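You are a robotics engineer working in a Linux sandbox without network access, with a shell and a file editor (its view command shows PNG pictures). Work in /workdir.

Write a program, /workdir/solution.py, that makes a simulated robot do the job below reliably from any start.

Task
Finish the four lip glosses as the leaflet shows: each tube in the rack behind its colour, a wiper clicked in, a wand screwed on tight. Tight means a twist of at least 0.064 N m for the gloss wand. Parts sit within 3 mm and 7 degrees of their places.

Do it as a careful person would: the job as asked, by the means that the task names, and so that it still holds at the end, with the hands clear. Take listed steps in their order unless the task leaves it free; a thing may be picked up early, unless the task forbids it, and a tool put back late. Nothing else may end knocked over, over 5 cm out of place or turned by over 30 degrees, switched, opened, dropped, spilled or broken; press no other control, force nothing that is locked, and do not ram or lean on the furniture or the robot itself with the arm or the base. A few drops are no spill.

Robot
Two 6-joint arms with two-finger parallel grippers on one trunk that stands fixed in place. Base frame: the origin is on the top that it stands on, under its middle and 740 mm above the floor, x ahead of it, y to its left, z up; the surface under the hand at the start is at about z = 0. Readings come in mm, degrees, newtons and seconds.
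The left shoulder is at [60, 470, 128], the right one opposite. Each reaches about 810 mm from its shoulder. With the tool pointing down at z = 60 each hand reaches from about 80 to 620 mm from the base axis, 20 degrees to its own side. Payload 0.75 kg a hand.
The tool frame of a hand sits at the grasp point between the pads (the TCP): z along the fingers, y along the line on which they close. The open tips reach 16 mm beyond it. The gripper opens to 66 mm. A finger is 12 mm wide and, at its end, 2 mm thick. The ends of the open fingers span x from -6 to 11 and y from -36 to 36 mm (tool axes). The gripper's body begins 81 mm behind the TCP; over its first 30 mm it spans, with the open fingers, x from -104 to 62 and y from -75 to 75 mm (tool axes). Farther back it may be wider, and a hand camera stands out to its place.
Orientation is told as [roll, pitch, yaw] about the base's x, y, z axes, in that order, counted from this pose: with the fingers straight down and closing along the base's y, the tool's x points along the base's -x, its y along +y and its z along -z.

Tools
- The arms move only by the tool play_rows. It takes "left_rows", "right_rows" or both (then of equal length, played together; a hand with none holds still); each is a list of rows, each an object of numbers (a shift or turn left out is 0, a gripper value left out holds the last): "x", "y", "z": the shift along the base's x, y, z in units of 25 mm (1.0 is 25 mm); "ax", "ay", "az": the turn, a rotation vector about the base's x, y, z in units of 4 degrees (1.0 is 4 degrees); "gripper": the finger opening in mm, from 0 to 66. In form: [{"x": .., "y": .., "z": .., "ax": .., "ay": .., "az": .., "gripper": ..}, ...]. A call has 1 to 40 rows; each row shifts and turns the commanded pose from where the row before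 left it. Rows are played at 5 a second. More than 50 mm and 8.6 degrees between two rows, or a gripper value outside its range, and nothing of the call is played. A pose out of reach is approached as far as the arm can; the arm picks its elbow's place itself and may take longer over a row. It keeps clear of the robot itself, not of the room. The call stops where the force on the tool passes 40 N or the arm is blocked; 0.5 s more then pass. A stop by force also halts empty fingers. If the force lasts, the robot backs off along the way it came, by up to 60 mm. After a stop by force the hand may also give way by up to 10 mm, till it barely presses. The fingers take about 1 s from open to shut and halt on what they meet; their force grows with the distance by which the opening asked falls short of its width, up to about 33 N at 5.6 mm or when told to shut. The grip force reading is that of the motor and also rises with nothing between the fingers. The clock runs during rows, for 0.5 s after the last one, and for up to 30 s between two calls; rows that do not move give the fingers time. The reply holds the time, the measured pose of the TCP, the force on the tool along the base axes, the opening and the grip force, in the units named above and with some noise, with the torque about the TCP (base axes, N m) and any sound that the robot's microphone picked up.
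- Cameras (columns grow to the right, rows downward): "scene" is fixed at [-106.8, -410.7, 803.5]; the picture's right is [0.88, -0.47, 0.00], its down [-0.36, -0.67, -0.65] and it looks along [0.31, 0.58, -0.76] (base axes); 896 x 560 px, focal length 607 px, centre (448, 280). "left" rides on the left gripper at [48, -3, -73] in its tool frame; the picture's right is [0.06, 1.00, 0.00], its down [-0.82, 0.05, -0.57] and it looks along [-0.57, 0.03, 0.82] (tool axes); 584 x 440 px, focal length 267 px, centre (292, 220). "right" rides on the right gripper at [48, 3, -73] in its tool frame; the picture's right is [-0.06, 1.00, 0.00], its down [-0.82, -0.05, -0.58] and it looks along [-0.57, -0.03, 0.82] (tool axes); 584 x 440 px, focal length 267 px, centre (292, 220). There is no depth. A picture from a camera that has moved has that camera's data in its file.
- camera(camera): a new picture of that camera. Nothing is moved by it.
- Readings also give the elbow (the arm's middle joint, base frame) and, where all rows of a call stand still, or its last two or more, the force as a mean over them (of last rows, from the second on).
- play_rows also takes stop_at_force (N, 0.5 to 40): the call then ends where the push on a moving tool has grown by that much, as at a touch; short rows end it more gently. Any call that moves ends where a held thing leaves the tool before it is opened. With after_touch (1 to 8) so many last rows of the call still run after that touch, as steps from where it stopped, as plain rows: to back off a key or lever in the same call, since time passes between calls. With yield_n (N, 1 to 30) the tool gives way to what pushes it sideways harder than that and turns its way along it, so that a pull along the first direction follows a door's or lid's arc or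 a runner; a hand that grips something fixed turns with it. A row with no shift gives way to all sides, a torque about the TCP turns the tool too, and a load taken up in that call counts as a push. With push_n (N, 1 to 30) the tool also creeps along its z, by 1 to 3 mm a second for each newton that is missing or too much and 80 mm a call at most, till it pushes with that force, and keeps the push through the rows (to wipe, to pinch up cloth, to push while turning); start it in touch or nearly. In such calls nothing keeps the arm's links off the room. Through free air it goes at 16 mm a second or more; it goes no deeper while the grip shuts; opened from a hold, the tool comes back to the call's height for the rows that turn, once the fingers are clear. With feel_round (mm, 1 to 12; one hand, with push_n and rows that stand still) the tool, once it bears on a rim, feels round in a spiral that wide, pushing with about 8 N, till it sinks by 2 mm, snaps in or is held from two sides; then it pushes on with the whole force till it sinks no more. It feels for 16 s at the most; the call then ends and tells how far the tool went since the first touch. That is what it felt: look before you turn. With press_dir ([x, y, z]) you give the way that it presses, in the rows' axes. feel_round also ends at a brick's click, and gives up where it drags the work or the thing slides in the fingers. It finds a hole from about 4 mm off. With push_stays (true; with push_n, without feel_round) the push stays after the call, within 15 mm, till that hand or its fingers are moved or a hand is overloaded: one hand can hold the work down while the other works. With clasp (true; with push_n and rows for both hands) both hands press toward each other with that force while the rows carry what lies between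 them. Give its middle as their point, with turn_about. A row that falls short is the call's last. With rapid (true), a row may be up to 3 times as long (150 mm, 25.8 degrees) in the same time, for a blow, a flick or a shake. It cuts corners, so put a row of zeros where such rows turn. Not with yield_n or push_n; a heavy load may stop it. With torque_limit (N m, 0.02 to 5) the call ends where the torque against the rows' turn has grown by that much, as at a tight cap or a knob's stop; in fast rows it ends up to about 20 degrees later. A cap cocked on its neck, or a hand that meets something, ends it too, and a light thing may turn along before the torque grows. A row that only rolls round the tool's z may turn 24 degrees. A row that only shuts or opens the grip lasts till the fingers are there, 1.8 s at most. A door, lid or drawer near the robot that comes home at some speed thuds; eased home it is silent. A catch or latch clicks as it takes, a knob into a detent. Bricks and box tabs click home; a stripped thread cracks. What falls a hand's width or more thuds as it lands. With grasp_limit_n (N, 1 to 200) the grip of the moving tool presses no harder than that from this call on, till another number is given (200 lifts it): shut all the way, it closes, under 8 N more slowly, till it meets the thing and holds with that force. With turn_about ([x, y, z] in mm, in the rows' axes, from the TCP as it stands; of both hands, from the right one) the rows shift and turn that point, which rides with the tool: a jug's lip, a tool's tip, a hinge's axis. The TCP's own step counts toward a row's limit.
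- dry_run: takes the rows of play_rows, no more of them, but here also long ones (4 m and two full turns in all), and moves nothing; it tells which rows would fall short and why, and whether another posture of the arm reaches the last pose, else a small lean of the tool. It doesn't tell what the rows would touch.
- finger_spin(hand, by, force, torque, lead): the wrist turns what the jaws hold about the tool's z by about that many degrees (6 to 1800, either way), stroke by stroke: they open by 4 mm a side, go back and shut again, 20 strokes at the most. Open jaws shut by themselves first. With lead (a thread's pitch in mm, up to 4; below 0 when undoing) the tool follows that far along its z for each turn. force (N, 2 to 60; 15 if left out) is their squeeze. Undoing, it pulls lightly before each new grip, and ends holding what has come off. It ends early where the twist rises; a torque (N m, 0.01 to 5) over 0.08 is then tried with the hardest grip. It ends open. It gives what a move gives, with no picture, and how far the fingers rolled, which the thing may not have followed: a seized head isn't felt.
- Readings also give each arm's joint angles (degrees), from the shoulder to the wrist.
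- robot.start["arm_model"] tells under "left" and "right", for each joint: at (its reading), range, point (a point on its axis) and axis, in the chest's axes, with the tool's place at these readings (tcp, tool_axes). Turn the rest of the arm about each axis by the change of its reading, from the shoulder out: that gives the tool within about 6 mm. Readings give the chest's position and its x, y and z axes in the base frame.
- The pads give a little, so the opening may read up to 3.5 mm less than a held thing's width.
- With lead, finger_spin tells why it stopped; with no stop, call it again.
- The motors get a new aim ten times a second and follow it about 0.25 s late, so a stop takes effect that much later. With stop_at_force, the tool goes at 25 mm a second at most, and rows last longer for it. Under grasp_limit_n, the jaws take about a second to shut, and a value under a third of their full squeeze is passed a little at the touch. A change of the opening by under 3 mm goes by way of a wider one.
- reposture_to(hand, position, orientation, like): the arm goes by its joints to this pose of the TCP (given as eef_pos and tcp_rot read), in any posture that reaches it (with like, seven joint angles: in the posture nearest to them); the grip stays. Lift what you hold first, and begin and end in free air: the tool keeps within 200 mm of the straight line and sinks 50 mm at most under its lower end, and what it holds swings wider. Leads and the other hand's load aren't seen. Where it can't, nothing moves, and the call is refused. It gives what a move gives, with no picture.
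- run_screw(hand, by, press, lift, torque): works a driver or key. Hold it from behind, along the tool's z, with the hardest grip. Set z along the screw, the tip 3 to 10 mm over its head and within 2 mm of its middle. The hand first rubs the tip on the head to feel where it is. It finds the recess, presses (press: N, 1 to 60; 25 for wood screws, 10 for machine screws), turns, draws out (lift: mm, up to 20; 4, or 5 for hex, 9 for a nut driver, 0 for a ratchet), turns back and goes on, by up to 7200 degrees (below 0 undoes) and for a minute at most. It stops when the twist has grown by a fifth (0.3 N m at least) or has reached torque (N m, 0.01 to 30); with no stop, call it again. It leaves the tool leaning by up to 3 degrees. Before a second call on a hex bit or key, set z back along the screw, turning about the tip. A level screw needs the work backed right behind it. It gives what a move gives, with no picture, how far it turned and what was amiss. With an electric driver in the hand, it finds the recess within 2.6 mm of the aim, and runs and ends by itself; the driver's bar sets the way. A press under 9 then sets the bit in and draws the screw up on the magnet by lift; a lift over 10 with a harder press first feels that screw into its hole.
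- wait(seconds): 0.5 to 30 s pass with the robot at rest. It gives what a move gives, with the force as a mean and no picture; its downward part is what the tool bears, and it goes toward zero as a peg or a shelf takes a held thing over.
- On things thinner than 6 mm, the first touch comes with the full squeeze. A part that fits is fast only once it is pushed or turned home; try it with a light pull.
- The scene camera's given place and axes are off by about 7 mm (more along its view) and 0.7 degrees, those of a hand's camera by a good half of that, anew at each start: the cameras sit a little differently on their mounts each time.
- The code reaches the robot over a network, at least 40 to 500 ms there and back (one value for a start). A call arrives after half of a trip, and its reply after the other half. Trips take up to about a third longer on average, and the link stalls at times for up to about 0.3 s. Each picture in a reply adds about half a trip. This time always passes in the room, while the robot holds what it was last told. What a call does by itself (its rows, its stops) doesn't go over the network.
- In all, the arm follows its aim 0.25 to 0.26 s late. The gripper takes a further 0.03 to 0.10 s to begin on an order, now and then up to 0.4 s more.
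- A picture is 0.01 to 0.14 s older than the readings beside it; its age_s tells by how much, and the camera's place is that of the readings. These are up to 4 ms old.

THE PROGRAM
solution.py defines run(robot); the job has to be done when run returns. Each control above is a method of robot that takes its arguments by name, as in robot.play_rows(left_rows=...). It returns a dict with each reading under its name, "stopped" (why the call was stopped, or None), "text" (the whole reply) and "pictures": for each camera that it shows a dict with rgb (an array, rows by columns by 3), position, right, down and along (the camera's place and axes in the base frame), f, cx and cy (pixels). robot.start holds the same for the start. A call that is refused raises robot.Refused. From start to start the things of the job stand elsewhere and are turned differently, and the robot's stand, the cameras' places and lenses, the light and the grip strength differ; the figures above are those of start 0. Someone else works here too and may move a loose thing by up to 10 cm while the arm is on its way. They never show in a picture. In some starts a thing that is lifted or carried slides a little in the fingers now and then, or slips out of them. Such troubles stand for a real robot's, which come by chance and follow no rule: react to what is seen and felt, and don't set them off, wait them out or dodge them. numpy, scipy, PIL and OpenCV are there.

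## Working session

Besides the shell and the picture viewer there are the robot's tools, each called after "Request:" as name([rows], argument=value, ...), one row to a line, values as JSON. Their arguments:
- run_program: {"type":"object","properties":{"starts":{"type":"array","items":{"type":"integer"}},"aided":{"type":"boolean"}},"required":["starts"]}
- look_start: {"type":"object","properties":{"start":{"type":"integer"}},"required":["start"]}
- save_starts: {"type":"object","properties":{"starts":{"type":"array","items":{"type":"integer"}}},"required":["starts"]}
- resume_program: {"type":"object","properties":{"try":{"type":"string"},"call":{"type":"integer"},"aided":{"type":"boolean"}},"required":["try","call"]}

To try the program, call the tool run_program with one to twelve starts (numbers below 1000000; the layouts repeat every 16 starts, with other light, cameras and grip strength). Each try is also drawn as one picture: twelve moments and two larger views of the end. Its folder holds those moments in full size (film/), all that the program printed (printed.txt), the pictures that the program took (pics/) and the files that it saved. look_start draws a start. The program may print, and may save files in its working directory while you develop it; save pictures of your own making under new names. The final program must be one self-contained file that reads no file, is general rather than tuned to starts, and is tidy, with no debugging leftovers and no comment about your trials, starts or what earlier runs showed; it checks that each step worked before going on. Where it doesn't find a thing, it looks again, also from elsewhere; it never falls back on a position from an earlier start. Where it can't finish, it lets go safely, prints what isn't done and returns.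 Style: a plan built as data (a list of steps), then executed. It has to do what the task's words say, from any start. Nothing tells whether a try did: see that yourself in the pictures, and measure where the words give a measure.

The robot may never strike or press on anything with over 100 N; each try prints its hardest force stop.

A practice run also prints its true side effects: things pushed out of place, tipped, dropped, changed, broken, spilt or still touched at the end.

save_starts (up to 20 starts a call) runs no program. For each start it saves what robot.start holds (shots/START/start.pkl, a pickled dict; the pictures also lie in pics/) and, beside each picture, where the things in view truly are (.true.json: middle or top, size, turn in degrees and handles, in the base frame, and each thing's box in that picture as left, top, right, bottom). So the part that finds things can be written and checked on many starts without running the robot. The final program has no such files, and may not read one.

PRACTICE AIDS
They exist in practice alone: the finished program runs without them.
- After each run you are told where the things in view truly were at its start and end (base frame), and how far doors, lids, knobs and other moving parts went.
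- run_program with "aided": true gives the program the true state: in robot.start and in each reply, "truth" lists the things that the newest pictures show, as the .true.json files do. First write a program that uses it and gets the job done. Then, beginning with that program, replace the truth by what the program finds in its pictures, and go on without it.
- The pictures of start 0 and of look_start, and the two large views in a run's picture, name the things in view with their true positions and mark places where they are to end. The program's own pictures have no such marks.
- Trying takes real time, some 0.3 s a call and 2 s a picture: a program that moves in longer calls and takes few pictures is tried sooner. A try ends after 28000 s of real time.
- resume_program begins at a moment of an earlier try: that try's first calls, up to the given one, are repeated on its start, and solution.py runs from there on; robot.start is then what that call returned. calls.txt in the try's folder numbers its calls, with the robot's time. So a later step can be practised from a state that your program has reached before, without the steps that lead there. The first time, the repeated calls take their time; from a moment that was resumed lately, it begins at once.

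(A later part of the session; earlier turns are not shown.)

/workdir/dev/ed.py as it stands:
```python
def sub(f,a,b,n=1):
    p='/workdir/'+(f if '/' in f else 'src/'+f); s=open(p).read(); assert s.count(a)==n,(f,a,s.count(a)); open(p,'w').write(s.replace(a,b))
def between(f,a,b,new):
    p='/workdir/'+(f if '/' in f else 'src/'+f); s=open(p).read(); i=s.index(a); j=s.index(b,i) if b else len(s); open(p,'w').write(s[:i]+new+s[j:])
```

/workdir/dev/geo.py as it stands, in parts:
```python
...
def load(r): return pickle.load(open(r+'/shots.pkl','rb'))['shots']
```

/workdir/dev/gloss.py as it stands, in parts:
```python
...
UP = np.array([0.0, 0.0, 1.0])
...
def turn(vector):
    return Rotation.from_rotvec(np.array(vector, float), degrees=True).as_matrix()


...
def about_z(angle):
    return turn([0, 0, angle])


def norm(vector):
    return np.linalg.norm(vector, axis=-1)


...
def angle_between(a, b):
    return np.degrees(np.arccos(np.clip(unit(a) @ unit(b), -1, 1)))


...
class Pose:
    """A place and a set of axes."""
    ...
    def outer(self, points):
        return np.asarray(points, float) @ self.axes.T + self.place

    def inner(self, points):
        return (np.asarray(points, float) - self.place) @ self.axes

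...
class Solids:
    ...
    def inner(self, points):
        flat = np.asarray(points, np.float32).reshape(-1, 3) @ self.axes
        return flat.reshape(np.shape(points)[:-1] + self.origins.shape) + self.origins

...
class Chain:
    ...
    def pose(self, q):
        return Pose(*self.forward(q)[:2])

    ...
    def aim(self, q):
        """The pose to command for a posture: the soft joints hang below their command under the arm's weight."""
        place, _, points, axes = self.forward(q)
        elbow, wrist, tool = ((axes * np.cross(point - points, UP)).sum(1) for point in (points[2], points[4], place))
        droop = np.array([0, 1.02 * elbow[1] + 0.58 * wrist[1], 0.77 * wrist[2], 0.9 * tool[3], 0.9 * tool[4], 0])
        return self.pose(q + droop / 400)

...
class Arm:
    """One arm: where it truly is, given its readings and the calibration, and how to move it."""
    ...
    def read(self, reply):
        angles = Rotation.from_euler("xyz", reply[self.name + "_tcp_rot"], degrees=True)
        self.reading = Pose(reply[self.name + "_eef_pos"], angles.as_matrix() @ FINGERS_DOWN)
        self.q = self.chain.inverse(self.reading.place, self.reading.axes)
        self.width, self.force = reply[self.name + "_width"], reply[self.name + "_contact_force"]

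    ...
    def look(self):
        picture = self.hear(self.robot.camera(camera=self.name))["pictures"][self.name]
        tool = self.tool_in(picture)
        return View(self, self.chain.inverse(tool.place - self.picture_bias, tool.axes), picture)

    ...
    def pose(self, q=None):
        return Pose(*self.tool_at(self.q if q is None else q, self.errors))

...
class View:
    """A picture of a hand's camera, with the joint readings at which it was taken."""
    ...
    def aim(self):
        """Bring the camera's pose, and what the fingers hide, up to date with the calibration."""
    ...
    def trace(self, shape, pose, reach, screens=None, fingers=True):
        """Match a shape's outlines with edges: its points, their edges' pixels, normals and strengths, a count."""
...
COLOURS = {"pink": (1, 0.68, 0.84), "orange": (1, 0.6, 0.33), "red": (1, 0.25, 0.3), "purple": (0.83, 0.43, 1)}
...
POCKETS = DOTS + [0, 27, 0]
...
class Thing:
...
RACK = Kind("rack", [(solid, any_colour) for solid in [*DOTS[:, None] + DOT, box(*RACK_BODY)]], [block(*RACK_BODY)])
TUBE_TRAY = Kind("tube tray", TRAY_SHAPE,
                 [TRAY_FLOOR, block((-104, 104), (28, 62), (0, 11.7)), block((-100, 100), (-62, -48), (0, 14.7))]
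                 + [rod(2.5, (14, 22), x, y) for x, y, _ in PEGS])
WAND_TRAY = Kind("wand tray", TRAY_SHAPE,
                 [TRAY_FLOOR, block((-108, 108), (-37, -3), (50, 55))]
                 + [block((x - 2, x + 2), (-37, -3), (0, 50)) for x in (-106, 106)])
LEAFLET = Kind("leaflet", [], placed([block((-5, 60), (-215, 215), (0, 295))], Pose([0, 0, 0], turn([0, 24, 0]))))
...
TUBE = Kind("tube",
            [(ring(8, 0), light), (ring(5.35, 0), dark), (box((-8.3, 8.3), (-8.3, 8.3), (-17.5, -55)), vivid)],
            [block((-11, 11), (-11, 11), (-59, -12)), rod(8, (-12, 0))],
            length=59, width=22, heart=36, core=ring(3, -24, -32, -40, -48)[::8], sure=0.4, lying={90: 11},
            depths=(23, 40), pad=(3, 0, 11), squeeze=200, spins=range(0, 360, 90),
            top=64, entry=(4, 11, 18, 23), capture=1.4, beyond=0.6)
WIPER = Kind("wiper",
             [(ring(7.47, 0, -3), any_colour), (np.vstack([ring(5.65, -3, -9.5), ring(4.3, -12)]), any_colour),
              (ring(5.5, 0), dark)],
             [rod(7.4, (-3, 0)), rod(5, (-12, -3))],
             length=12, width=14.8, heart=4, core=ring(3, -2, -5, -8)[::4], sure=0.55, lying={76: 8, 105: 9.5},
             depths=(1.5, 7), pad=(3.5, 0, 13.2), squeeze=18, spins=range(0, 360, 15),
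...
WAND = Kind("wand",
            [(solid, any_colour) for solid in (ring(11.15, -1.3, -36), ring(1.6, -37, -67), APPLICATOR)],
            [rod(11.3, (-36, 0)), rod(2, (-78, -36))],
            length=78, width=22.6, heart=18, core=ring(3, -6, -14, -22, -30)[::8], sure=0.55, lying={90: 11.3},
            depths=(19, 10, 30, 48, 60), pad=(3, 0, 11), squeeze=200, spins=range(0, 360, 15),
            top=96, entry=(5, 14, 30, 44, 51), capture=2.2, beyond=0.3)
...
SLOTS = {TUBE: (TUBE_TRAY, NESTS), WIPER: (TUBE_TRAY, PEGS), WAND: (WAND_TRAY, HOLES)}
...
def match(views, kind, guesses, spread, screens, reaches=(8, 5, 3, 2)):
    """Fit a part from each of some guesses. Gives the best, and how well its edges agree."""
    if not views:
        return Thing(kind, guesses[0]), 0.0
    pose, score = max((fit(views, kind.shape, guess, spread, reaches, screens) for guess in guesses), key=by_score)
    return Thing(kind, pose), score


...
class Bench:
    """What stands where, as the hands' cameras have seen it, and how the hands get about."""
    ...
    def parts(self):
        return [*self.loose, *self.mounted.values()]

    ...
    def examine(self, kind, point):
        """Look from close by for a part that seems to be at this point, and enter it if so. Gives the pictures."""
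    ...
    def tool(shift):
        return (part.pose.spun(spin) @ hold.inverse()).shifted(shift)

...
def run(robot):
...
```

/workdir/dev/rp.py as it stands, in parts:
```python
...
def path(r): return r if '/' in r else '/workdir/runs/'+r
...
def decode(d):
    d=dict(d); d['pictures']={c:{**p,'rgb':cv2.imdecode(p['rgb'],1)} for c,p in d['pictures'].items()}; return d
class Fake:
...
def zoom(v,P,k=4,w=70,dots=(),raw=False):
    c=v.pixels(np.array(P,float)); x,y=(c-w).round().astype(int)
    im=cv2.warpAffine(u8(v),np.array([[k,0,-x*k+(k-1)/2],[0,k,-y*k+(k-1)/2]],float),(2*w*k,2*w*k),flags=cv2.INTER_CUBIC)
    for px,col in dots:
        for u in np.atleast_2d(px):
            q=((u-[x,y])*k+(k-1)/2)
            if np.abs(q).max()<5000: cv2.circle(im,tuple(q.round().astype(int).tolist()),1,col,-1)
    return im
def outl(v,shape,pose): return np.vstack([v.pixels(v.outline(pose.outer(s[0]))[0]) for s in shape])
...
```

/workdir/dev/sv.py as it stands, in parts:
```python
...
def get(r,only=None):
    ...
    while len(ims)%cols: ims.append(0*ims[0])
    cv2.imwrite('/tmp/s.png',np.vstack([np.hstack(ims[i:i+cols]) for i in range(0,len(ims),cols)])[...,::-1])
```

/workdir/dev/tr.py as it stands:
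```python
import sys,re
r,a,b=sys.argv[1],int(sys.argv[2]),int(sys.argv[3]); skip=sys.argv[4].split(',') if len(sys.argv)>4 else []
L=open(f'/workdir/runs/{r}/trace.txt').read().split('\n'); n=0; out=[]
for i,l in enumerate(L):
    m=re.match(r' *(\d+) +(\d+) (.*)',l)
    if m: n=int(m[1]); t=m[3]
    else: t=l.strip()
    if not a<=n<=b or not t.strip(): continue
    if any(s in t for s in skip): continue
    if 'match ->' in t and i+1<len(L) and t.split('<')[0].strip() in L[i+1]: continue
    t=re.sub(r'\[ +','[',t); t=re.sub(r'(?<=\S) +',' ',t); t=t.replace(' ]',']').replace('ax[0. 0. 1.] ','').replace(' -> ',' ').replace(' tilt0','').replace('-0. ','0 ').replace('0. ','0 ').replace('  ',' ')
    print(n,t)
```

```bash
cd /workdir/dev; export OMP_NUM_THREADS=1; python tr.py 025_start111 148 260 'settle,grip,check_load,see_rack,see_seat,match view,<wiper,<wand,tray,leaflet' | cut -c1-170 | head -30; echo; python tr.py 025_start148 60 160 'settle,check_load,see_rack,see_seat,<wiper,<tube,leaflet' | cut -c1-170 | head -70
```

```text
148  find_seat left orange
150   call left STOP None f[-2.8, 2.6, -0.8] heard thud
150   FAULT dropped tube [351. 192. 174.]
150  find_seat RAISED Trouble('the left arm was stopped: the held thing left the tool')
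150  let_go left
153   release <tube orange [350.8 191.5 185.7] ax[0.1 0.01 1.] err[11. -30 121.3]>
153 mount RAISED Trouble('the left arm was stopped: the held thing left the tool')
153 survey 0
186  examine tube [347.4 190.9 9.9]
194 survey RAISED ValueError('need at least one array to concatenate')
194 survey 20
227  examine tube [383.5 143.8 11.5]
235  examine 3 views, last loose <tube [388.6 107.7 14.7] ax[0.18 -0.98 0.08] err[-9.8 2.6 1.4] tilt90>
235 survey 
235 <rack [202.2 -65.7 0.] ax[0 0 1.] err[-6.8 2.3 -0.5]>
235 <tube red [328.5 224.8 61.9] err[-8.5 3.8 -2.6]>
235 <tube purple [332.6 332.8 61.8] err[-10.4 3.8 -2.7]>
235 [0.6 0.54 0.18 -3.51 2.69 0.84 -0.17 0.18 0 -1.08 -8.44 -2.01 7.95 -0.19 0.23 -0.46]
235 [0.95 0.47 -0.37 -1.41 1.2 0.85 -0.11 0.08 0 1.08 -1.9 -2.99 1.98 -0.06 0.04 0.65]
235 mount tube orange
235   take cost 5.0 left <tube orange [388.6 107.7 14.7] ax[0.18 -0.98 0.08] err[-9.8 2.6 1.4] tilt90> lean -90 spin 180 n1 open 33
237    match view236 <tube [387.8 109.8 12.8] ax[0.18 -0.98 0.08] err[-10.6 4.7 -0.5] tilt90> 0.49
239    match view238 <tube [388.8 109.4 11.8] ax[0.22 -0.97 0.07] err[-10.9 4.1 -1.1] tilt90> 0.73
246   let_go left
247    set_down left
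257     let_in True off [0.2 -0.8 -0.3]
259    release <tube orange [194.7 104.4 10.1] ax[-0.87 -0.5 0.] err[-7.8 2.1 -1.] tilt90>
259   examine tube [225.9 122.4 10.]

61  match view60 <wand [327.4 -61.1 18.] ax[0.85 0.53 -0.02] err[0.3 2.3 1.6] tilt90> 0.84
87  grip (0, 200): 0.0
88  grip (33.6,): 33.8
88 take RAISED Trouble('the fingers shut to 0.0 mm, not on the wand')
88 survey 0
123  examine wand [312.1 -70.6 18.2]
130   match_stray [<wand [292.2 -75.3 18.7] ax[-0.86 -0.51 0.07] err[48.7 51.4 -1.2] tilt90> 0.06]
130   match_stray [<wand [294.5 -69.3 17.5] ax[0.44 0.9 0.04] err[0.3 2.8 -1.1] tilt90> 0.31]
130   match_stray [<wand [284.4 -76.5 16.] ax[0.2 0.98 -0.03] err[-0.5 -7.7 0.1] tilt90> 0.09]
130  examine 3 views, last loose <wand [287. -140 90.6] err[1. 2. -0.4]>
130  match_stray [<wand [294.4 -69.3 17.6] ax[0.44 0.9 0.04] err[0.3 2.7 -1.1] tilt90> 0.21]
130  match_stray [<wand [275.7 -115.6 23.] ax[-0.41 -0.91 0.11] err[14.6 26.7 1.6] tilt90> 0.08]
130  match_stray [<wand [13.9 -93.6 90.4] ax[0.37 -0.89 0.26] err[-277.6 48.1 63.2] tilt90> 0.26]
130  match_stray [<wand [19.6 175.7 103.6] ax[0.21 -0.21 0.96] err[-265.4 290.8 49.3] tilt90> 0.04]
130   match view114 <wand [30.8 -144.4 87.2] ax[0.53 -0.82 0.2] err[-266.9 -5.4 62.3] tilt90> 0.19
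130  match_stray [<wand [31. -142.3 87.7] ax[0.55 -0.8 0.22] err[-267.4 -3.9 62.] tilt90> 0.01]
130   match view114 <wand [16.2 -132.5 92.5] ax[0.16 0.96 0.21] err[-276.1 -28.1 32.5]> 0.37
130  match_stray [<wand [16.5 -132.4 92.8] ax[0.15 0.97 0.19] err[-275.3 -28.3 33.3]> 0.00]
130  match_stray [<wand [362.5 142.4 36.6] ax[-0.99 0.03 -0.15] err[124. 248.1 25.4] tilt90> 0.02]
130  match_stray [<wand [307.9 162.9 41.4] ax[-0.98 0.13 0.13] err[69.2 265. 19.5] tilt90> 0.07]
130  match_stray [<wand [294.4 -69.3 17.6] ax[0.44 0.9 0.04] err[0.3 2.7 -1.1] tilt90> 0.21]
130  match_stray [<wand [450.6 113.7 37.9] ax[0.86 -0.51 -0.04] err[140 240.5 22.3] tilt90> 0.04]
130  match_stray [<wand [275.7 -115.6 23.] ax[-0.41 -0.91 0.11] err[14.6 26.7 1.6] tilt90> 0.08]
130  match_stray [<wand [13.9 -93.6 90.4] ax[0.37 -0.89 0.26] err[-277.6 48.1 63.2] tilt90> 0.26]
130 survey 
130 <rack [350.1 132.7 0.] err[-2.9 3.7 -0.5]>
130 <wand tray [310.6 -162.7 0.] ax[0 0 1.] err[0.6 2.3 -14.5]>
130 <wand [296.6 -193.5 90.1] err[1.6 1.5 -0.9]>
130 <wand [306.4 -246.5 90.1] err[1.4 2.5 -0.9]>
130 <wand [287. -140 90.6] err[1. 2. -0.4]>
130 [0.21 0.27 -0.34 -3.14 1.49 0.02 0.19 0.31 0 -1.99 -3.27 -0.96 5.54 0.16 -0.07 0.13]
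130 [1.82 0.43 -0.56 -3.8 -0.89 2.1 0.09 0.41 0 1.99 4.36 -2.46 -7.79 0.22 -0.09 -0.15]
130 survey 0
```

```bash
cd /workdir/dev; export OMP_NUM_THREADS=1; python tr.py 025_start148 52 90 'xx' | cut -c1-190 | tail -22; cat > /tmp/a.py <<'EOF'
import sys; sys.path.insert(0,'/workdir/dev')
from sv import *
ims=[]
V,D=get('/tmp/cut/025_start148',set(range(50,131)))
for i,v in V.items():
    if 56<=i<=62 or 123<=i<=130: ims.append(np.ascontiguousarray(zoom(v,(290,-85,17),2,130,[(outl(v,WAND.shape,Pose([294.5,-69.3,17.5],about_z(64)@turn([0,88,0]))),(0,255,255))] if i>100 else [(outl(v,k.shape,p),(0,255,255)) for k,p,s in v.matches]))); cv2.putText(ims[-1],str(i),(4,14),0,.5,(255,255,0))
while len(ims)%3: ims.append(0*ims[0])
cv2.imwrite('/tmp/s.png',np.vstack([np.hstack(ims[i:i+3]) for i in range(0,len(ims),3)])[...,::-1])
EOF
timeout 300 python /tmp/a.py | tail -65
```

```text
57 <wiper [287.6 388.6 26.3] err[-4.4 3.6 -0.7]>
57 <wiper [289.3 334.4 26.4] err[-3.7 3.4 -0.6]>
57 <wiper [286.1 442.7 26.1] err[-4.9 3.7 -0.9]>
57 <wiper [284.3 497.1 25.6] err[-5.7 4.1 -1.4]>
57 <wand [306.8 -246.6 89.9] err[1.8 2.4 -1.1]>
57 <wand [297. -193.5 90.4] err[2. 1.5 -0.6]>
57 <wand [287.5 -140.2 90.5] err[1.5 1.8 -0.5]>
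57 <wand [327.4 -60.8 16.2] ax[0.85 0.53 -0.02] err[0.3 2.7 -0.3] tilt90> stray
57 [0.22 0.46 -0.45 -3.19 1.51 -0.03 0.04 0.33 0 -2.02 -3.32 -1.03 5.61 0.12 -0.05 0.12]
57 [1.8 0.53 -0.59 -3.84 -0.84 2.07 0.06 0.32 0 2.02 4.36 -2.4 -7.81 0.25 -0.09 -0.14]
57 FETCH depth 19 [-98. 35. 16.] [-69. -38. 17.] [47. -11. 9.]
57 take cost 4.2 right <wand [327.4 -60.8 16.2] ax[0.85 0.53 -0.02] err[0.3 2.7 -0.3] tilt90> lean 80 spin 0 n3 open 34
59  match view58 <wand [327.3 -61.5 16.6] ax[0.86 0.52 -0.01] err[-0.1 2.3 0.2] tilt90> 0.73
61  match view60 <wand [327.4 -61.1 18.] ax[0.85 0.53 -0.02] err[0.3 2.3 1.6] tilt90> 0.84
61  settle [0.9 -0.9 -0.5 0.2 0 0.6]
65  settle [0.1 0.7 0.8 0.3 0 -0.2]
77  settle [-0.9 -2.5 -1.2 -0.1 0 0.3]
86  settle [0.3 -0.3 -1.4 0.4 -0.5 -0.2]
87  grip (0, 200): 0.0
88  grip (33.6,): 33.8
88 take RAISED Trouble('the fingers shut to 0.0 mm, not on the wand')
88 survey 0
```

View /tmp/s.png

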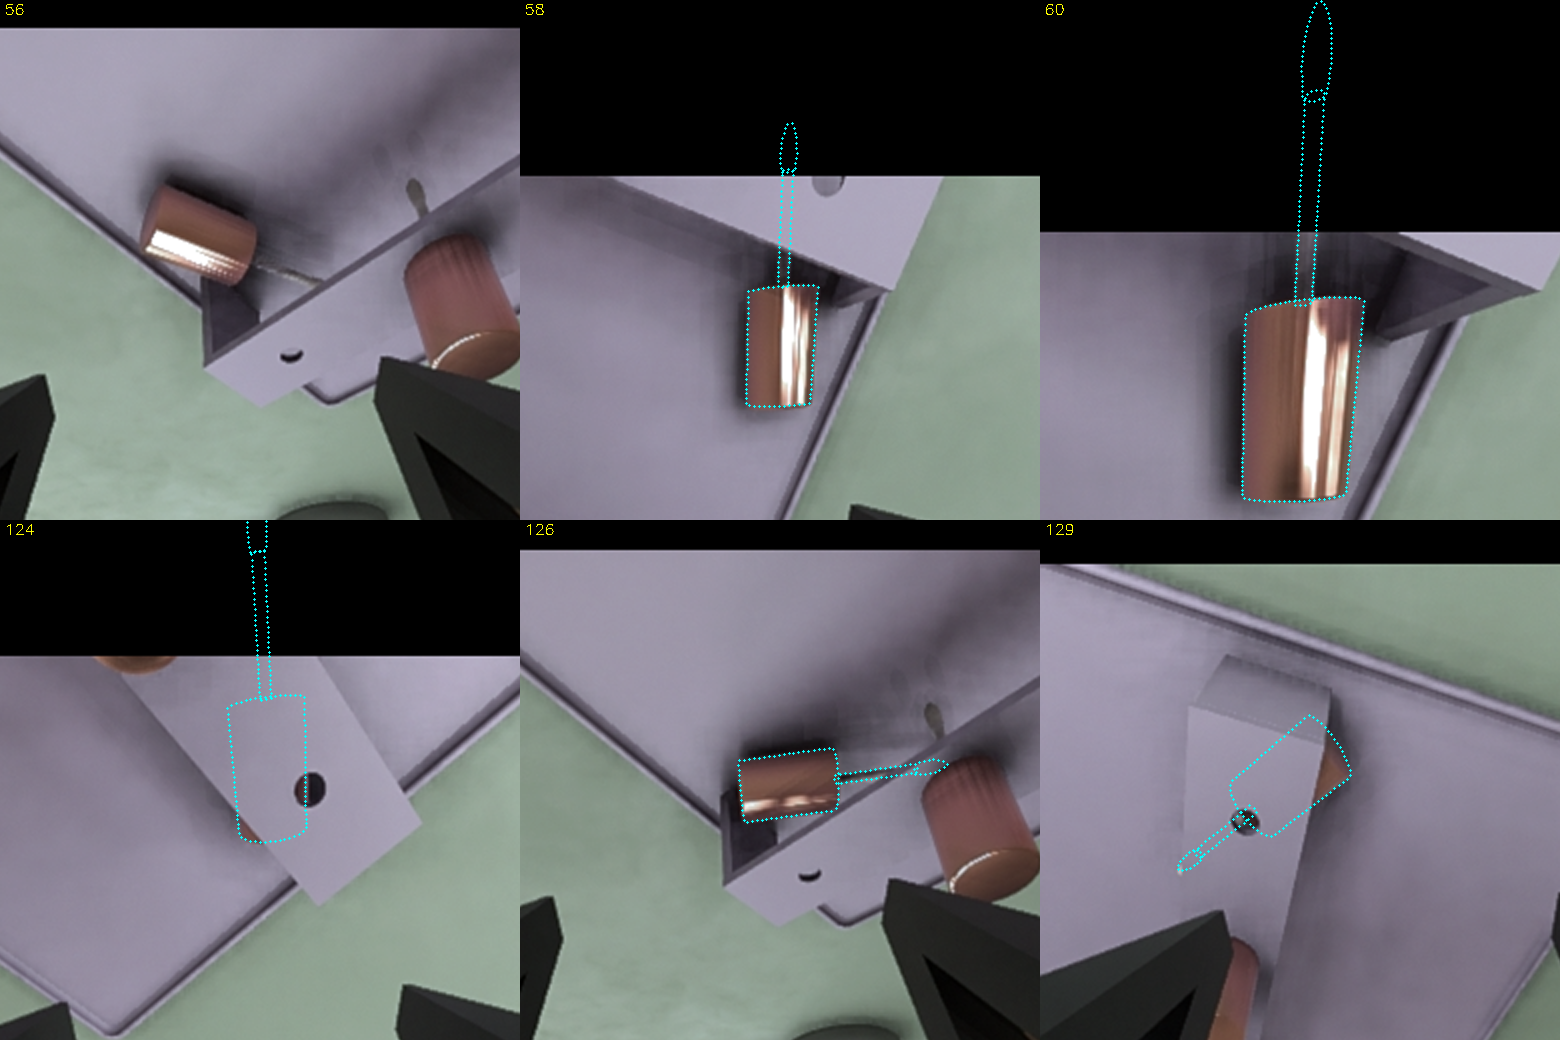

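```bash
cd /workdir/dev; export OMP_NUM_THREADS=1; cat t79.py; cat > /tmp/a.py <<'EOF'
import sys; sys.path.insert(0,'/workdir/dev')
from sv import *
ims=[]
V,D=get('/tmp/cut/025_start109',set(range(468,525)))
for i,v in V.items():
    if 468<=i<=479: ims.append(np.ascontiguousarray(zoom(v,(54,116,11),2,100,[(outl(v,TUBE.shape,Pose([20.6,96.2,11.8],about_z(210)@turn([0,90,0]))),(0,255,255))] ))); cv2.putText(ims[-1],str(i),(4,14),0,.5,(255,255,0))
    if 515<=i<=522: ims.append(np.ascontiguousarray(zoom(v,v.tool.outer([0,0,20]),2,100))); cv2.putText(ims[-1],str(i),(4,14),0,.5,(255,255,0))
while len(ims)%4: ims.append(0*ims[0])
cv2.imwrite('/tmp/s.png',np.vstack([np.hstack(ims[i:i+4]) for i in range(0,len(ims),4)])[...,::-1])
EOF
timeout 300 python /tmp/a.py | tail -65
```

```text
"""lying wands round the stand: how well does the planner do?"""
from t67 import *
LAY={0:((306,134,-59),(299,-146,-87),(284,388,-86),(447,160),(269,-258,18),-99),
     4:((353,129,161),(310,-165,-80),(346,413,-89),(512,117),(294,-84,17),121),
     7:((269,8,-92),(286,-267,-93),(298,310,-83),(470,-86),(255,-242,17),88)}
def lay(n,hanging=3):
    r,w,t,l,c,yaw=LAY[n]; B=bench(r)
    for K,(x,y,a) in ((TUBE_TRAY,t),(WAND_TRAY,w)): B.fixtures[K]=Thing(K,Pose([x,y,0],about_z(a)))
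    B.fixtures[LEAFLET]=Thing(LEAFLET,Pose([*l,0]))
    for col in COLOURS: B.mounted[WIPER,col]=B.seat(WIPER,col)
    slots=sorted(B.slots(WAND),key=lambda s:-norm(s.place-c))[:hanging]
    B.loose=[Thing(WAND,s) for s in slots]
    B.bare=box(np.arange(60,440,40),np.arange(-560,560,40),(0,)); B.bare=B.bare[Solids([B.fixtures[k].blocks()[0] for k in (TUBE_TRAY,WAND_TRAY)]).distance(B.bare)>42]
    return B,np.array(c,float),yaw
def wand(B,c,yaw):
    ax=about_z(yaw-90)@turn([0,90,0]); w=Thing(WAND,Pose(np.r_[c[:2],16.5]+39*ax[:,2],ax)); w.stray=True; return w
def dense(B,g):
    w=g.part; tool=w.pose.spun(g.spin)@g.hold.inverse(); S=B.solids(w)
    path=np.vstack([np.linspace(a,b,30) for a,b in zip(g.shifts,g.shifts[1:]+[g.shifts[-1]+90*UP])])
    q=g.arm.joints_for(stack([tool.shifted(s) for s in path])); b=w.balls()
    return clearance(g.arm,q,hand_balls(g.opening),S).min(),(S.distance(b[:,:3]+path[8:,None])-b[:,3]).min()
def plan(B,w):
    holds=seat_holds(B,B.seat(WAND,'purple')); g=best_grasp(B,[w],holds); how='direct'
    if g.cost>EASY:
        a=best_grasp(B,[w],any_holds(B,WAND))
        if a.cost<g.cost-DETOUR-min(holds,key=by_cost)[0]: g,how=a,'aside'
    return g,how
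def tell(B,g,how):
    if g.part is None: return 'NONE'
    h,p=dense(B,g); T=B.fixtures[WAND_TRAY].pose
    return '%s %s depth %.0f draw %s open %.0f hand %.1f part %.1f%s'%(how,show(g),-g.hold.inner(WAND.pad)[2],(g.part.pose.axes.T@g.shifts[-1]).round()[1:],g.opening,h,p,' <<<<' if min(h,p+1)<0 else '')
if __name__=='__main__':
  N=int(sys.argv[1]); rng=np.random.default_rng(int(sys.argv[2]))
  for n in LAY:
    k=0
    while k<N:
        B,c,yaw=lay(n,0); T=B.fixtures[WAND_TRAY].pose
        if k: d=rng.uniform(40,100)*about_z(rng.uniform(0,360))[0]; c=c+d; yaw+=rng.uniform(-15,15)
        yaw+=180*(n==7)
        w=wand(B,c,yaw); b=w.balls()
        if k and (np.abs(T.inner(b[:,:3])[:,:2]).max()>112 or w.gaps(Solids(B.fixtures[WAND_TRAY].blocks()[1:])).min()<1): continue
        if k and np.abs(T.inner(b[:,:3])[:,1]+20).min()>40: continue
        k+=1; B.loose.append(w); t0=time.time(); g,how=plan(B,w)
        print(n,T.inner(w.pose.place)[:2].round(),T.inner(w.tip())[:2].round(),tell(B,g,how),'%.0fs'%(time.time()-t0),flush=True)
```

View /tmp/s.png

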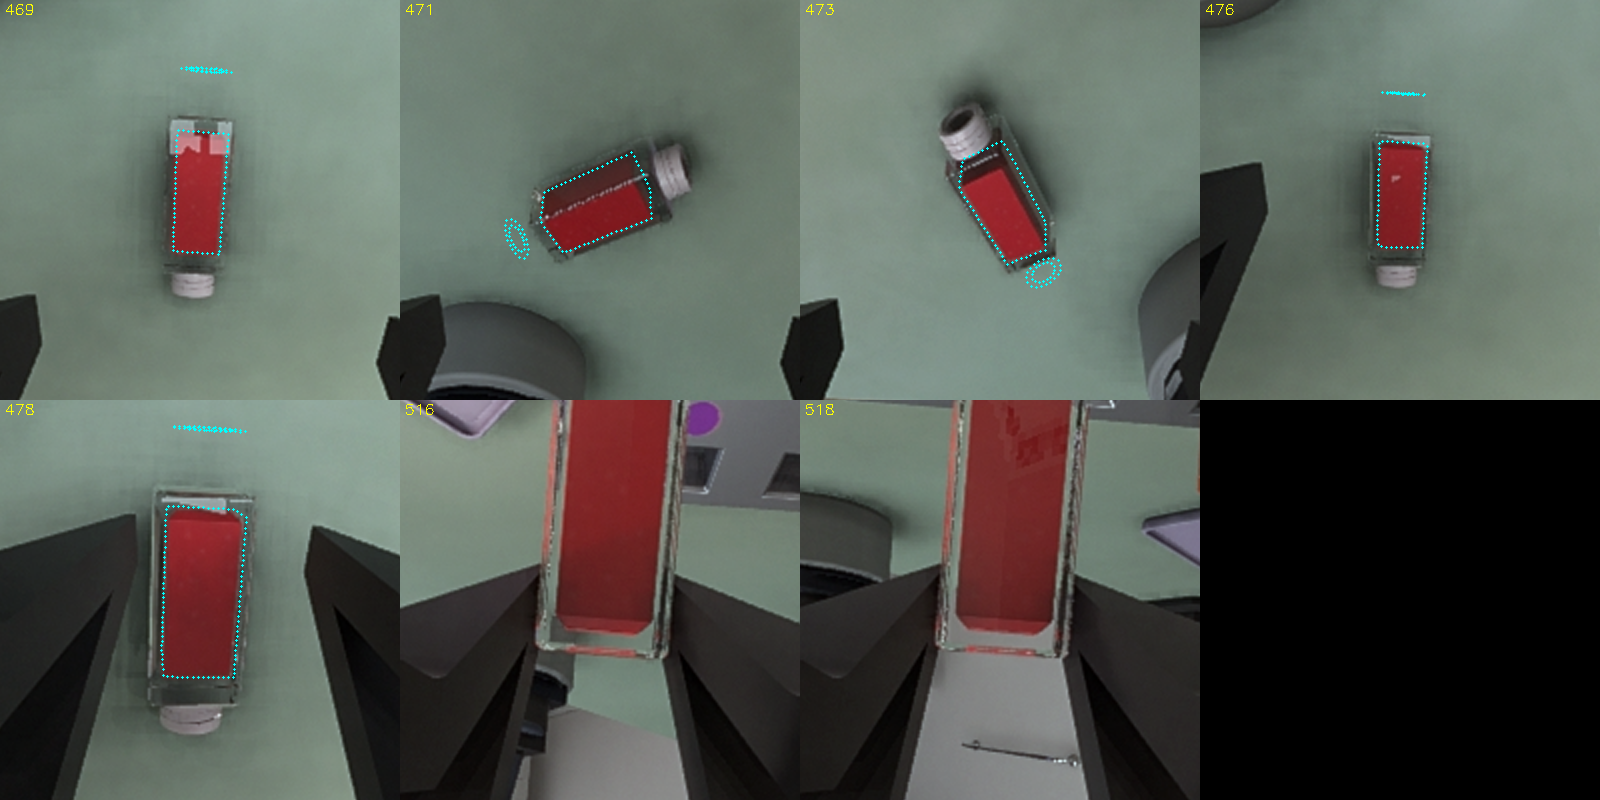

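```bash
cd /workdir/dev; export OMP_NUM_THREADS=1; ls -la ../runs/*/rec.pkl | awk '{print $5,$9}' | tail -32; cat > cases.py <<'EOF'
"""extract all examine calls of recordings -> /tmp/cases/run.pkl"""
from sv import *
import re,os
os.makedirs('/tmp/cases',exist_ok=True)
for r in sys.argv[1:]:
    D=load(r); L=open(path(r)+'/trace.txt').read().split('\n'); out=[]; start=None; seen=[]
    for l in L:
        m=re.match(r' *(\d+) +\d+ +examine (tube|wiper|wand) \[(.*)\]',l)
        if m: start=(int(m[1]),m[2],np.array(m[3].split(),float)); continue
        m=re.match(r' *(\d+) +\d+ +examine -> ',l)
        if m and start:
            a,kind,P=start; b=int(m[1])
            if sum(k==kind and norm(p-P)<8 for k,p in seen)<2: out.append((a,b,kind,P)); seen.append((kind,P))
            start=None
    F=Fake(D); A={h:Arm(F,h) for h in('left','right')}; E={n[0]-1:n[4] for n in D['notes'] if n[1]=='view'}; V={}; truth=[]
    for i,(name,k,d) in enumerate(D['log']):
        if name=='camera' and (i<52 or any(a<=i<b for a,b,_,_ in out)):
            F.next=decode(d); a=A[k['camera']]; a.errors=E.get(i,a.errors); v=a.look()
            V[i]=(a.name,a.errors,v.q,v.width,v.focal,v.middle,np.clip(v.rgb,0,255).round().astype('u1'),d.get('truth',[]))
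        elif name!='camera' and 'left_eef_pos' in d:
            for a in A.values(): a.read(d)
    N=[n for n in D['notes'] if n[1]=='bench']; C=[]
    for a,b,kind,P in out:
        n=min(N,key=lambda n:(n[0]-b if n[0]>=b else 3*(b-n[0])))
        C.append(dict(run=r,at=a,kind=kind,point=P,views=[V[i] for i in V if a<=i<b],things=n[2]))
    s=dict(D['start']); s['pictures']={c:{**p,'rgb':None} for c,p in s['pictures'].items()}
    pickle.dump((s,C),open(f'/tmp/cases/{r}.pkl','wb')); print(r,len(C),flush=True)
EOF
(timeout 500 python cases.py 025_start108 025_start109 025_start110 025_start111 025_start112 025_start113 &  timeout 500 python cases.py 025_start114 025_start117 025_start119 025_start132 025_start135 025_start148 024_start100 024_start116 020_start66 020_start67 020_start77; wait)
```

```text
14011409 ../runs/012_start11/rec.pkl
13078150 ../runs/012_start12/rec.pkl
12420079 ../runs/012_start14/rec.pkl
11342391 ../runs/012_start2/rec.pkl
11467798 ../runs/012_start4/rec.pkl
13677762 ../runs/012_start7/rec.pkl
3740885 ../runs/013_start11/rec.pkl
3731911 ../runs/013_start14/rec.pkl
16617370 ../runs/014_start11/rec.pkl
4072793 ../runs/014_start14/rec.pkl
26332466 ../runs/016_start11/rec.pkl
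22932311 ../runs/016_start27/rec.pkl
17886915 ../runs/016_start43/rec.pkl
30045510 ../runs/017_start11/rec.pkl
28272019 ../runs/017_start27/rec.pkl
36803617 ../runs/020_start66/rec.pkl
39922270 ../runs/020_start67/rec.pkl
40240324 ../runs/020_start77/rec.pkl
38453612 ../runs/024_start100/rec.pkl
61622004 ../runs/024_start116/rec.pkl
103143350 ../runs/025_start108/rec.pkl
309908313 ../runs/025_start109/rec.pkl
80085158 ../runs/025_start110/rec.pkl
71343931 ../runs/025_start111/rec.pkl
17578933 ../runs/025_start112/rec.pkl
110868507 ../runs/025_start113/rec.pkl
109132837 ../runs/025_start114/rec.pkl
84031370 ../runs/025_start117/rec.pkl
45149481 ../runs/025_start119/rec.pkl
22083120 ../runs/025_start132/rec.pkl
43257860 ../runs/025_start135/rec.pkl
43452132 ../runs/025_start148/rec.pkl
025_start114 0
025_start108 0
025_start117 0
025_start109 0
025_start119 0
025_start132 0
025_start110 0
025_start135 0
025_start111 0
025_start148 0
025_start112 0
024_start100 0
025_start113 0
024_start116 0
020_start66 0
020_start67 0
020_start77 0
```

```bash
cd /workdir/dev; export OMP_NUM_THREADS=1; grep -m3 examine ../runs/025_start114/trace.txt; sed -i "s/r' \*(\\\\d+) +\\\\d+ +examine (tube|wiper|wand) \\\\\[/r' *(\\\\d+) +\\\\d+ +examine +(tube|wiper|wand) \\\\[/" cases.py; grep -n "examine (\|examine +" cases.py; (timeout 500 python cases.py 025_start108 025_start109 025_start110 025_start111 025_start112 025_start113 &  timeout 500 python cases.py 025_start114 025_start117 025_start119 025_start132 025_start135 025_start148 024_start100 024_start116 020_start66 020_start67 020_start77; wait)
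```

```text
  52    142   examine  wand [ 254.5 -361.1   71.9]
  60    183   examine -> 3 views, last loose <wand  [ 254.  -364.    90.8] ax[-0.03 -0.12  0.99] err[-5.  -1.3  1.1] tilt7>
 133    352   examine  tube [269.8  26.2  32.5]
8:        m=re.match(r' *(\d+) +\d+ +examine +(tube|wiper|wand) \[(.*)\]',l)
025_start108 9
025_start114 12
025_start117 10
025_start109 27
025_start119 16
025_start132 6
025_start110 13
025_start111 8
025_start135 15
025_start112 4
025_start148 2
024_start100 2
024_start116 7
025_start113 18
020_start66 1
020_start67 2
020_start77 1
```

```bash
cd /workdir/dev; export OMP_NUM_THREADS=1; cp gloss.py gloss025.py; cat > ev.py <<'EOF'
"""python ev.py module part/of [kinds]: examine on the recorded cases"""
import sys,glob,pickle,time,importlib,copy
import numpy as np
G=importlib.import_module(sys.argv[1]); globals().update({k:v for k,v in vars(G).items() if k[0]!='_'})
np.set_printoptions(precision=2,suppress=True,linewidth=190)
KINDS={k.name:k for k in (TUBE,WIPER,WAND,RACK,TUBE_TRAY,WAND_TRAY,LEAFLET)}
class F: pass
def setup(s,c):
    f=F(); f.start=s; B=Bench(f); B.order=list(COLOURS); kind=KINDS[c['kind']]; V=[]
    for name,err,q,width,focal,middle,rgb,truth in c['views']:
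        a=B.arms[name=='right']; a.errors=err; v=View.__new__(View); v.arm,v.q,v.width,v.focal,v.middle,v.rgb,v.errors,v.truth=a,q,width,focal,middle,rgb.astype('f4'),None,truth; v.aim(); V.append(v)
    T={t['name']:t for v in V for t in v.truth}; offs=[]
    for name,col,stray,p,ax in c['things']:
        t=Thing(KINDS[name],Pose(p,ax),col); t.stray=stray
        if t.kind not in SLOTS:
            B.fixtures[t.kind]=t
            for n in T:
                if name in n and name!='leaflet' and norm(np.array(T[n]['centre'][:2])-p[:2])<25: offs.append((norm(p-c['point']),np.r_[p[:2]-T[n]['centre'][:2],0]))
        elif t.kind is kind and stray: pass
        elif col and norm(B.fixtures[RACK].pose.inner(p)[:2]-POCKETS[:,:2]).min()<3: B.mounted[t.kind,col]=t
        else: B.loose.append(t)
    off=min(offs,key=by_cost)[1] if offs else np.zeros(3)
    true=[(norm(np.array(t['centre'])+off-c['point']),np.array(t['centre'])+off,t.get('tilt',0)) for n,t in T.items() if c['kind'] in n and 'tray' not in n]
    true=[t for t in true if t[0]<60 and all(norm(p.pose.outer([0,0,-p.kind.length/2])-t[1])>9 for p in B.parts() if p.kind is kind)]
    return B,V,kind,min(true,key=by_cost) if true else None
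def cases():
    for f in sorted(glob.glob('/tmp/cases/*.pkl')):
        s,C=pickle.load(open(f,'rb'))
        for c in C:
            if c['views']: yield s,c
if __name__=='__main__':
    k,n=map(int,sys.argv[2].split('/')); kinds=sys.argv[3] if len(sys.argv)>3 else 'tube wiper wand'
    for j,(s,c) in enumerate(cases()):
        if j%n!=k or c['kind'] not in kinds and c['run'][-3:]+':%d'%c['at'] not in kinds: continue
        B,V,kind,true=setup(s,c); Q=[V]; B.look_round=lambda *a,**k:Q.pop() if Q else []
        got=[]; lacks=B.lacks
        ms=B.match_stray; sc=[]
        def spy(views,kd,*a,**k):
            r=ms(views,kd,*a,**k); sc.append('%s%.2f'%('' if kd is kind else 'rival ',r[1])); return r
        B.match_stray=spy; before=len(B.loose); t0=time.time(); B.examine(kind,c['point']); p=B.loose[-1] if len(B.loose)>before else None
        if p and true:
            e=p.pose.outer([0,0,-kind.length/2])-true[1]; tl=angle_between(p.pose.axis,UP); res='%s err %s tilt %.0f/%d'%('ok ' if norm(e)<7 and abs(tl-true[2])<12 else 'BAD',e.round(1),tl,true[2])
        else: res='FALSE' if p else 'MISS tilt %d at %.0f'%(true[2],true[0]) if true else 'none'
        print('%3d %s:%d %s %s %s %.0fs'%(j,c['run'][-3:],c['at'],c['kind'],res,sc,time.time()-t0),flush=True)
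EOF
(timeout 560 python ev.py gloss025 0/2 > /tmp/e0.txt 2>&1 & timeout 560 python ev.py gloss025 1/2 > /tmp/e1.txt 2>&1; wait); sort -n /tmp/e0.txt /tmp/e1.txt > /tmp/old.txt; wc -l /tmp/old.txt; grep -c ' ok ' /tmp/old.txt; grep -v ' ok \| none ' /tmp/old.txt
```

```text
153 /tmp/old.txt
32
  2 t67:59 wiper FALSE ['0.73'] 1s
  4 100:49 wand FALSE ['0.72'] 1s
  5 100:357 wand FALSE ['0.75'] 1s
  6 116:49 wand FALSE ['0.69'] 2s
  7 116:314 wand FALSE ['0.70'] 1s
  8 116:321 wiper FALSE ['0.91'] 1s
  9 116:446 wand FALSE ['0.76'] 1s
 11 116:711 wand FALSE ['0.79'] 2s
 12 116:748 wand FALSE ['0.76'] 1s
 13 108:52 wiper FALSE ['0.93'] 1s
 14 108:151 tube FALSE ['0.00', '0.46', 'rival 0.42'] 3s
 15 108:158 wiper FALSE ['0.91'] 1s
 17 108:368 wiper FALSE ['0.84'] 1s
 18 108:793 wand MISS tilt 0 at 30 ['0.32'] 1s
 20 108:841 wand MISS tilt 0 at 28 ['0.33'] 2s
 23 109:214 wand MISS tilt 91 at 18 ['0.39', '0.39'] 4s
 25 109:226 wand FALSE ['0.57'] 2s
 32 109:468 tube BAD err [-11.3  -7.4   0.3] tilt 89/90 ['0.59', 'rival 0.37'] 2s
 33 109:499 tube BAD err [-11.8   1.    2.4] tilt 88/90 ['0.60', 'rival 0.43'] 2s
 34 109:875 tube MISS tilt 180 at 7 ['0.34', '0.09', '0.34', 'rival 0.29'] 5s
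 36 109:891 tube MISS tilt 180 at 7 ['0.35', '0.09', '0.34', 'rival 0.33'] 6s
 42 109:972 tube MISS tilt 180 at 5 ['0.33', '0.10', '0.33', 'rival 0.36'] 7s
 43 109:1047 tube MISS tilt 180 at 15 ['0.35', '0.08', '0.35', 'rival 0.30'] 4s
 45 109:1437 wiper FALSE ['0.87'] 2s
 54 110:290 tube MISS tilt 90 at 4 ['0.64', 'rival 0.00'] 2s
 56 110:422 wiper BAD err [-1.4 -1.3 -0.5] tilt 69/180 ['0.59'] 1s
 57 110:446 wiper MISS tilt 180 at 7 ['0.45', '0.32', '0.32'] 4s
 60 110:810 wand FALSE ['0.03', '0.75', '0.76'] 6s
 61 110:851 wand FALSE ['0.77'] 2s
 62 111:186 tube FALSE ['0.00', '0.64', 'rival 0.34'] 4s
 65 111:540 wiper FALSE ['0.00', '0.72'] 2s
 66 111:568 wiper FALSE ['0.69'] 1s
 71 112:61 wand FALSE ['0.76'] 1s
 72 112:111 wand BAD err [23.3 59.  -1.3] tilt 91/92 ['0.78'] 1s
 73 112:155 wand FALSE ['0.75'] 2s
 74 113:52 wand FALSE ['0.72'] 1s
 76 113:68 wiper FALSE ['0.68'] 1s
 78 113:132 tube BAD err [ 2.1  9.6 10.5] tilt 61/120 ['0.52', 'rival 0.37'] 3s
 80 113:144 wand FALSE ['0.60'] 2s
 82 113:158 wiper FALSE ['0.71'] 2s
 85 113:646 wiper FALSE ['0.05', '0.70'] 1s
 87 113:712 wiper FALSE ['0.59'] 1s
 88 113:858 wand FALSE ['0.79'] 1s
 90 113:1001 wand FALSE ['0.77'] 1s
 91 113:1037 wand FALSE ['0.77'] 2s
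 93 114:133 tube MISS tilt 51 at 17 ['0.42', 'rival 0.52'] 6s
 94 114:141 tube MISS tilt 51 at 6 ['0.42', 'rival 0.42'] 3s
 97 114:195 tube MISS tilt 51 at 5 ['0.40', '0.38', '0.01', 'rival 0.48'] 5s
102 114:795 wand FALSE ['0.80'] 2s
103 114:824 wand FALSE ['0.80'] 1s
104 117:52 wand FALSE ['0.76'] 2s
106 117:140 wand FALSE ['0.78'] 2s
109 117:403 wiper FALSE ['0.63'] 1s
110 117:458 wiper FALSE ['0.03', '0.62', '0.05'] 1s
111 117:568 wiper FALSE ['0.87'] 2s
112 117:747 wand FALSE ['0.79'] 1s
113 117:869 wand FALSE ['0.73'] 3s
114 119:52 wand FALSE ['0.76'] 1s
115 119:60 wiper FALSE ['0.70'] 1s
116 119:104 wand FALSE ['0.75'] 2s
117 119:159 wand FALSE ['0.79'] 2s
118 119:197 wand FALSE ['0.79'] 1s
119 119:252 wand FALSE ['0.73'] 2s
120 119:296 wand FALSE ['0.80'] 2s
121 119:335 wand FALSE ['0.64'] 2s
122 119:374 wand FALSE ['0.76'] 1s
123 119:418 wand FALSE ['0.79'] 2s
124 119:453 wand FALSE ['0.75'] 1s
125 119:493 wand FALSE ['0.80'] 1s
126 119:551 wand FALSE ['0.33', '0.73', '0.73'] 7s
127 119:557 wiper FALSE ['0.65'] 1s
128 119:602 wand FALSE ['0.79'] 2s
129 119:651 wand FALSE ['0.73'] 1s
130 132:49 wand FALSE ['0.69'] 1s
131 132:96 wand FALSE ['0.75'] 1s
132 132:153 wand FALSE ['0.67'] 2s
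133 132:201 wand FALSE ['0.77'] 3s
134 132:256 wand FALSE ['0.68'] 2s
135 132:313 wand FALSE ['0.74'] 1s
136 135:52 wand FALSE ['0.77'] 1s
137 135:60 wiper FALSE ['0.76'] 1s
138 135:106 wand FALSE ['0.79'] 2s
139 135:148 wand FALSE ['0.72'] 2s
140 135:182 wand FALSE ['0.76'] 1s
141 135:232 wand FALSE ['0.70'] 2s
142 135:273 wand FALSE ['0.79'] 2s
143 135:322 wand FALSE ['0.79'] 2s
144 135:378 wand FALSE ['0.73'] 2s
145 135:434 wand FALSE ['0.81'] 1s
146 135:472 wand FALSE ['0.78'] 1s
147 135:514 wand FALSE ['0.81'] 2s
148 135:554 wand FALSE ['0.76'] 1s
149 135:596 wand FALSE ['0.78'] 2s
150 135:676 wand FALSE ['0.79'] 2s
151 148:49 wand FALSE ['0.68'] 2s
```

```bash
cd /workdir/dev; export OMP_NUM_THREADS=1; python - <<'EOF'
from ed import *
sub('dev/ev.py',"T={t['name']:t for v in V for t in v.truth}","T={t['name']+str(np.round(np.array(t['centre'])/3)):t for v in V for t in v.truth}")
EOF
(timeout 560 python ev.py gloss025 0/2 > /tmp/e0.txt 2>&1 & timeout 560 python ev.py gloss025 1/2 > /tmp/e1.txt 2>&1; wait); sort -n /tmp/e0.txt /tmp/e1.txt > /tmp/old.txt; wc -l /tmp/old.txt; grep -c ' ok ' /tmp/old.txt; grep -v ' ok \| none ' /tmp/old.txt
```

```text
153 /tmp/old.txt
108
 14 108:151 tube FALSE ['0.00', '0.46', 'rival 0.42'] 3s
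 18 108:793 wand MISS tilt 0 at 30 ['0.32'] 1s
 20 108:841 wand MISS tilt 0 at 28 ['0.33'] 2s
 22 109:206 wand MISS tilt 0 at 13 ['0.37', '0.34', '0.04'] 4s
 23 109:214 wand MISS tilt 91 at 18 ['0.39', '0.39'] 3s
 24 109:220 wand MISS tilt 0 at 20 ['0.47', '0.33', '0.50'] 7s
 27 109:410 wand MISS tilt 0 at 17 ['0.45', '0.45', '0.06'] 5s
 29 109:424 wand MISS tilt 0 at 20 ['0.51', '0.51', '0.05'] 3s
 30 109:430 wand MISS tilt 0 at 19 ['0.48', '0.48', '0.07'] 3s
 31 109:436 wand MISS tilt 0 at 21 ['0.48', '0.49', '0.05'] 3s
 32 109:468 tube BAD err [-11.3  -7.4   0.3] tilt 89/90 ['0.59', 'rival 0.37'] 2s
 33 109:499 tube BAD err [-11.8   1.    2.4] tilt 88/90 ['0.60', 'rival 0.43'] 2s
 34 109:875 tube MISS tilt 180 at 7 ['0.34', '0.09', '0.34', 'rival 0.29'] 6s
 36 109:891 tube MISS tilt 180 at 7 ['0.35', '0.09', '0.34', 'rival 0.33'] 6s
 39 109:913 wand MISS tilt 0 at 17 ['0.49', '0.49', '0.06'] 3s
 40 109:919 wand MISS tilt 0 at 19 ['0.47', '0.47', '0.06'] 3s
 42 109:972 tube MISS tilt 180 at 5 ['0.33', '0.10', '0.33', 'rival 0.36'] 7s
 43 109:1047 tube MISS tilt 180 at 15 ['0.35', '0.08', '0.35', 'rival 0.30'] 4s
 48 109:1653 wand MISS tilt 0 at 20 ['0.48', '0.48', '0.48'] 5s
 54 110:290 tube MISS tilt 90 at 4 ['0.64', 'rival 0.00'] 2s
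 56 110:422 wiper BAD err [-1.4 -1.3 -0.5] tilt 69/180 ['0.59'] 1s
 57 110:446 wiper MISS tilt 180 at 7 ['0.45', '0.32', '0.32'] 4s
 62 111:186 tube FALSE ['0.00', '0.64', 'rival 0.34'] 4s
 78 113:132 tube BAD err [ 2.1  9.6 10.5] tilt 61/120 ['0.52', 'rival 0.37'] 3s
 89 113:993 wand MISS tilt 91 at 56 ['0.09', '0.05', '0.07'] 2s
 93 114:133 tube MISS tilt 51 at 17 ['0.42', 'rival 0.52'] 6s
 94 114:141 tube MISS tilt 51 at 6 ['0.42', 'rival 0.42'] 3s
 97 114:195 tube MISS tilt 51 at 5 ['0.40', '0.38', '0.01', 'rival 0.48'] 4s
125 119:493 wand BAD err [ 40.9 -13.4  -0.8] tilt 90/90 ['0.80'] 1s
152 148:123 wand MISS tilt 90 at 49 ['0.06', '0.31', '0.08'] 3s
```

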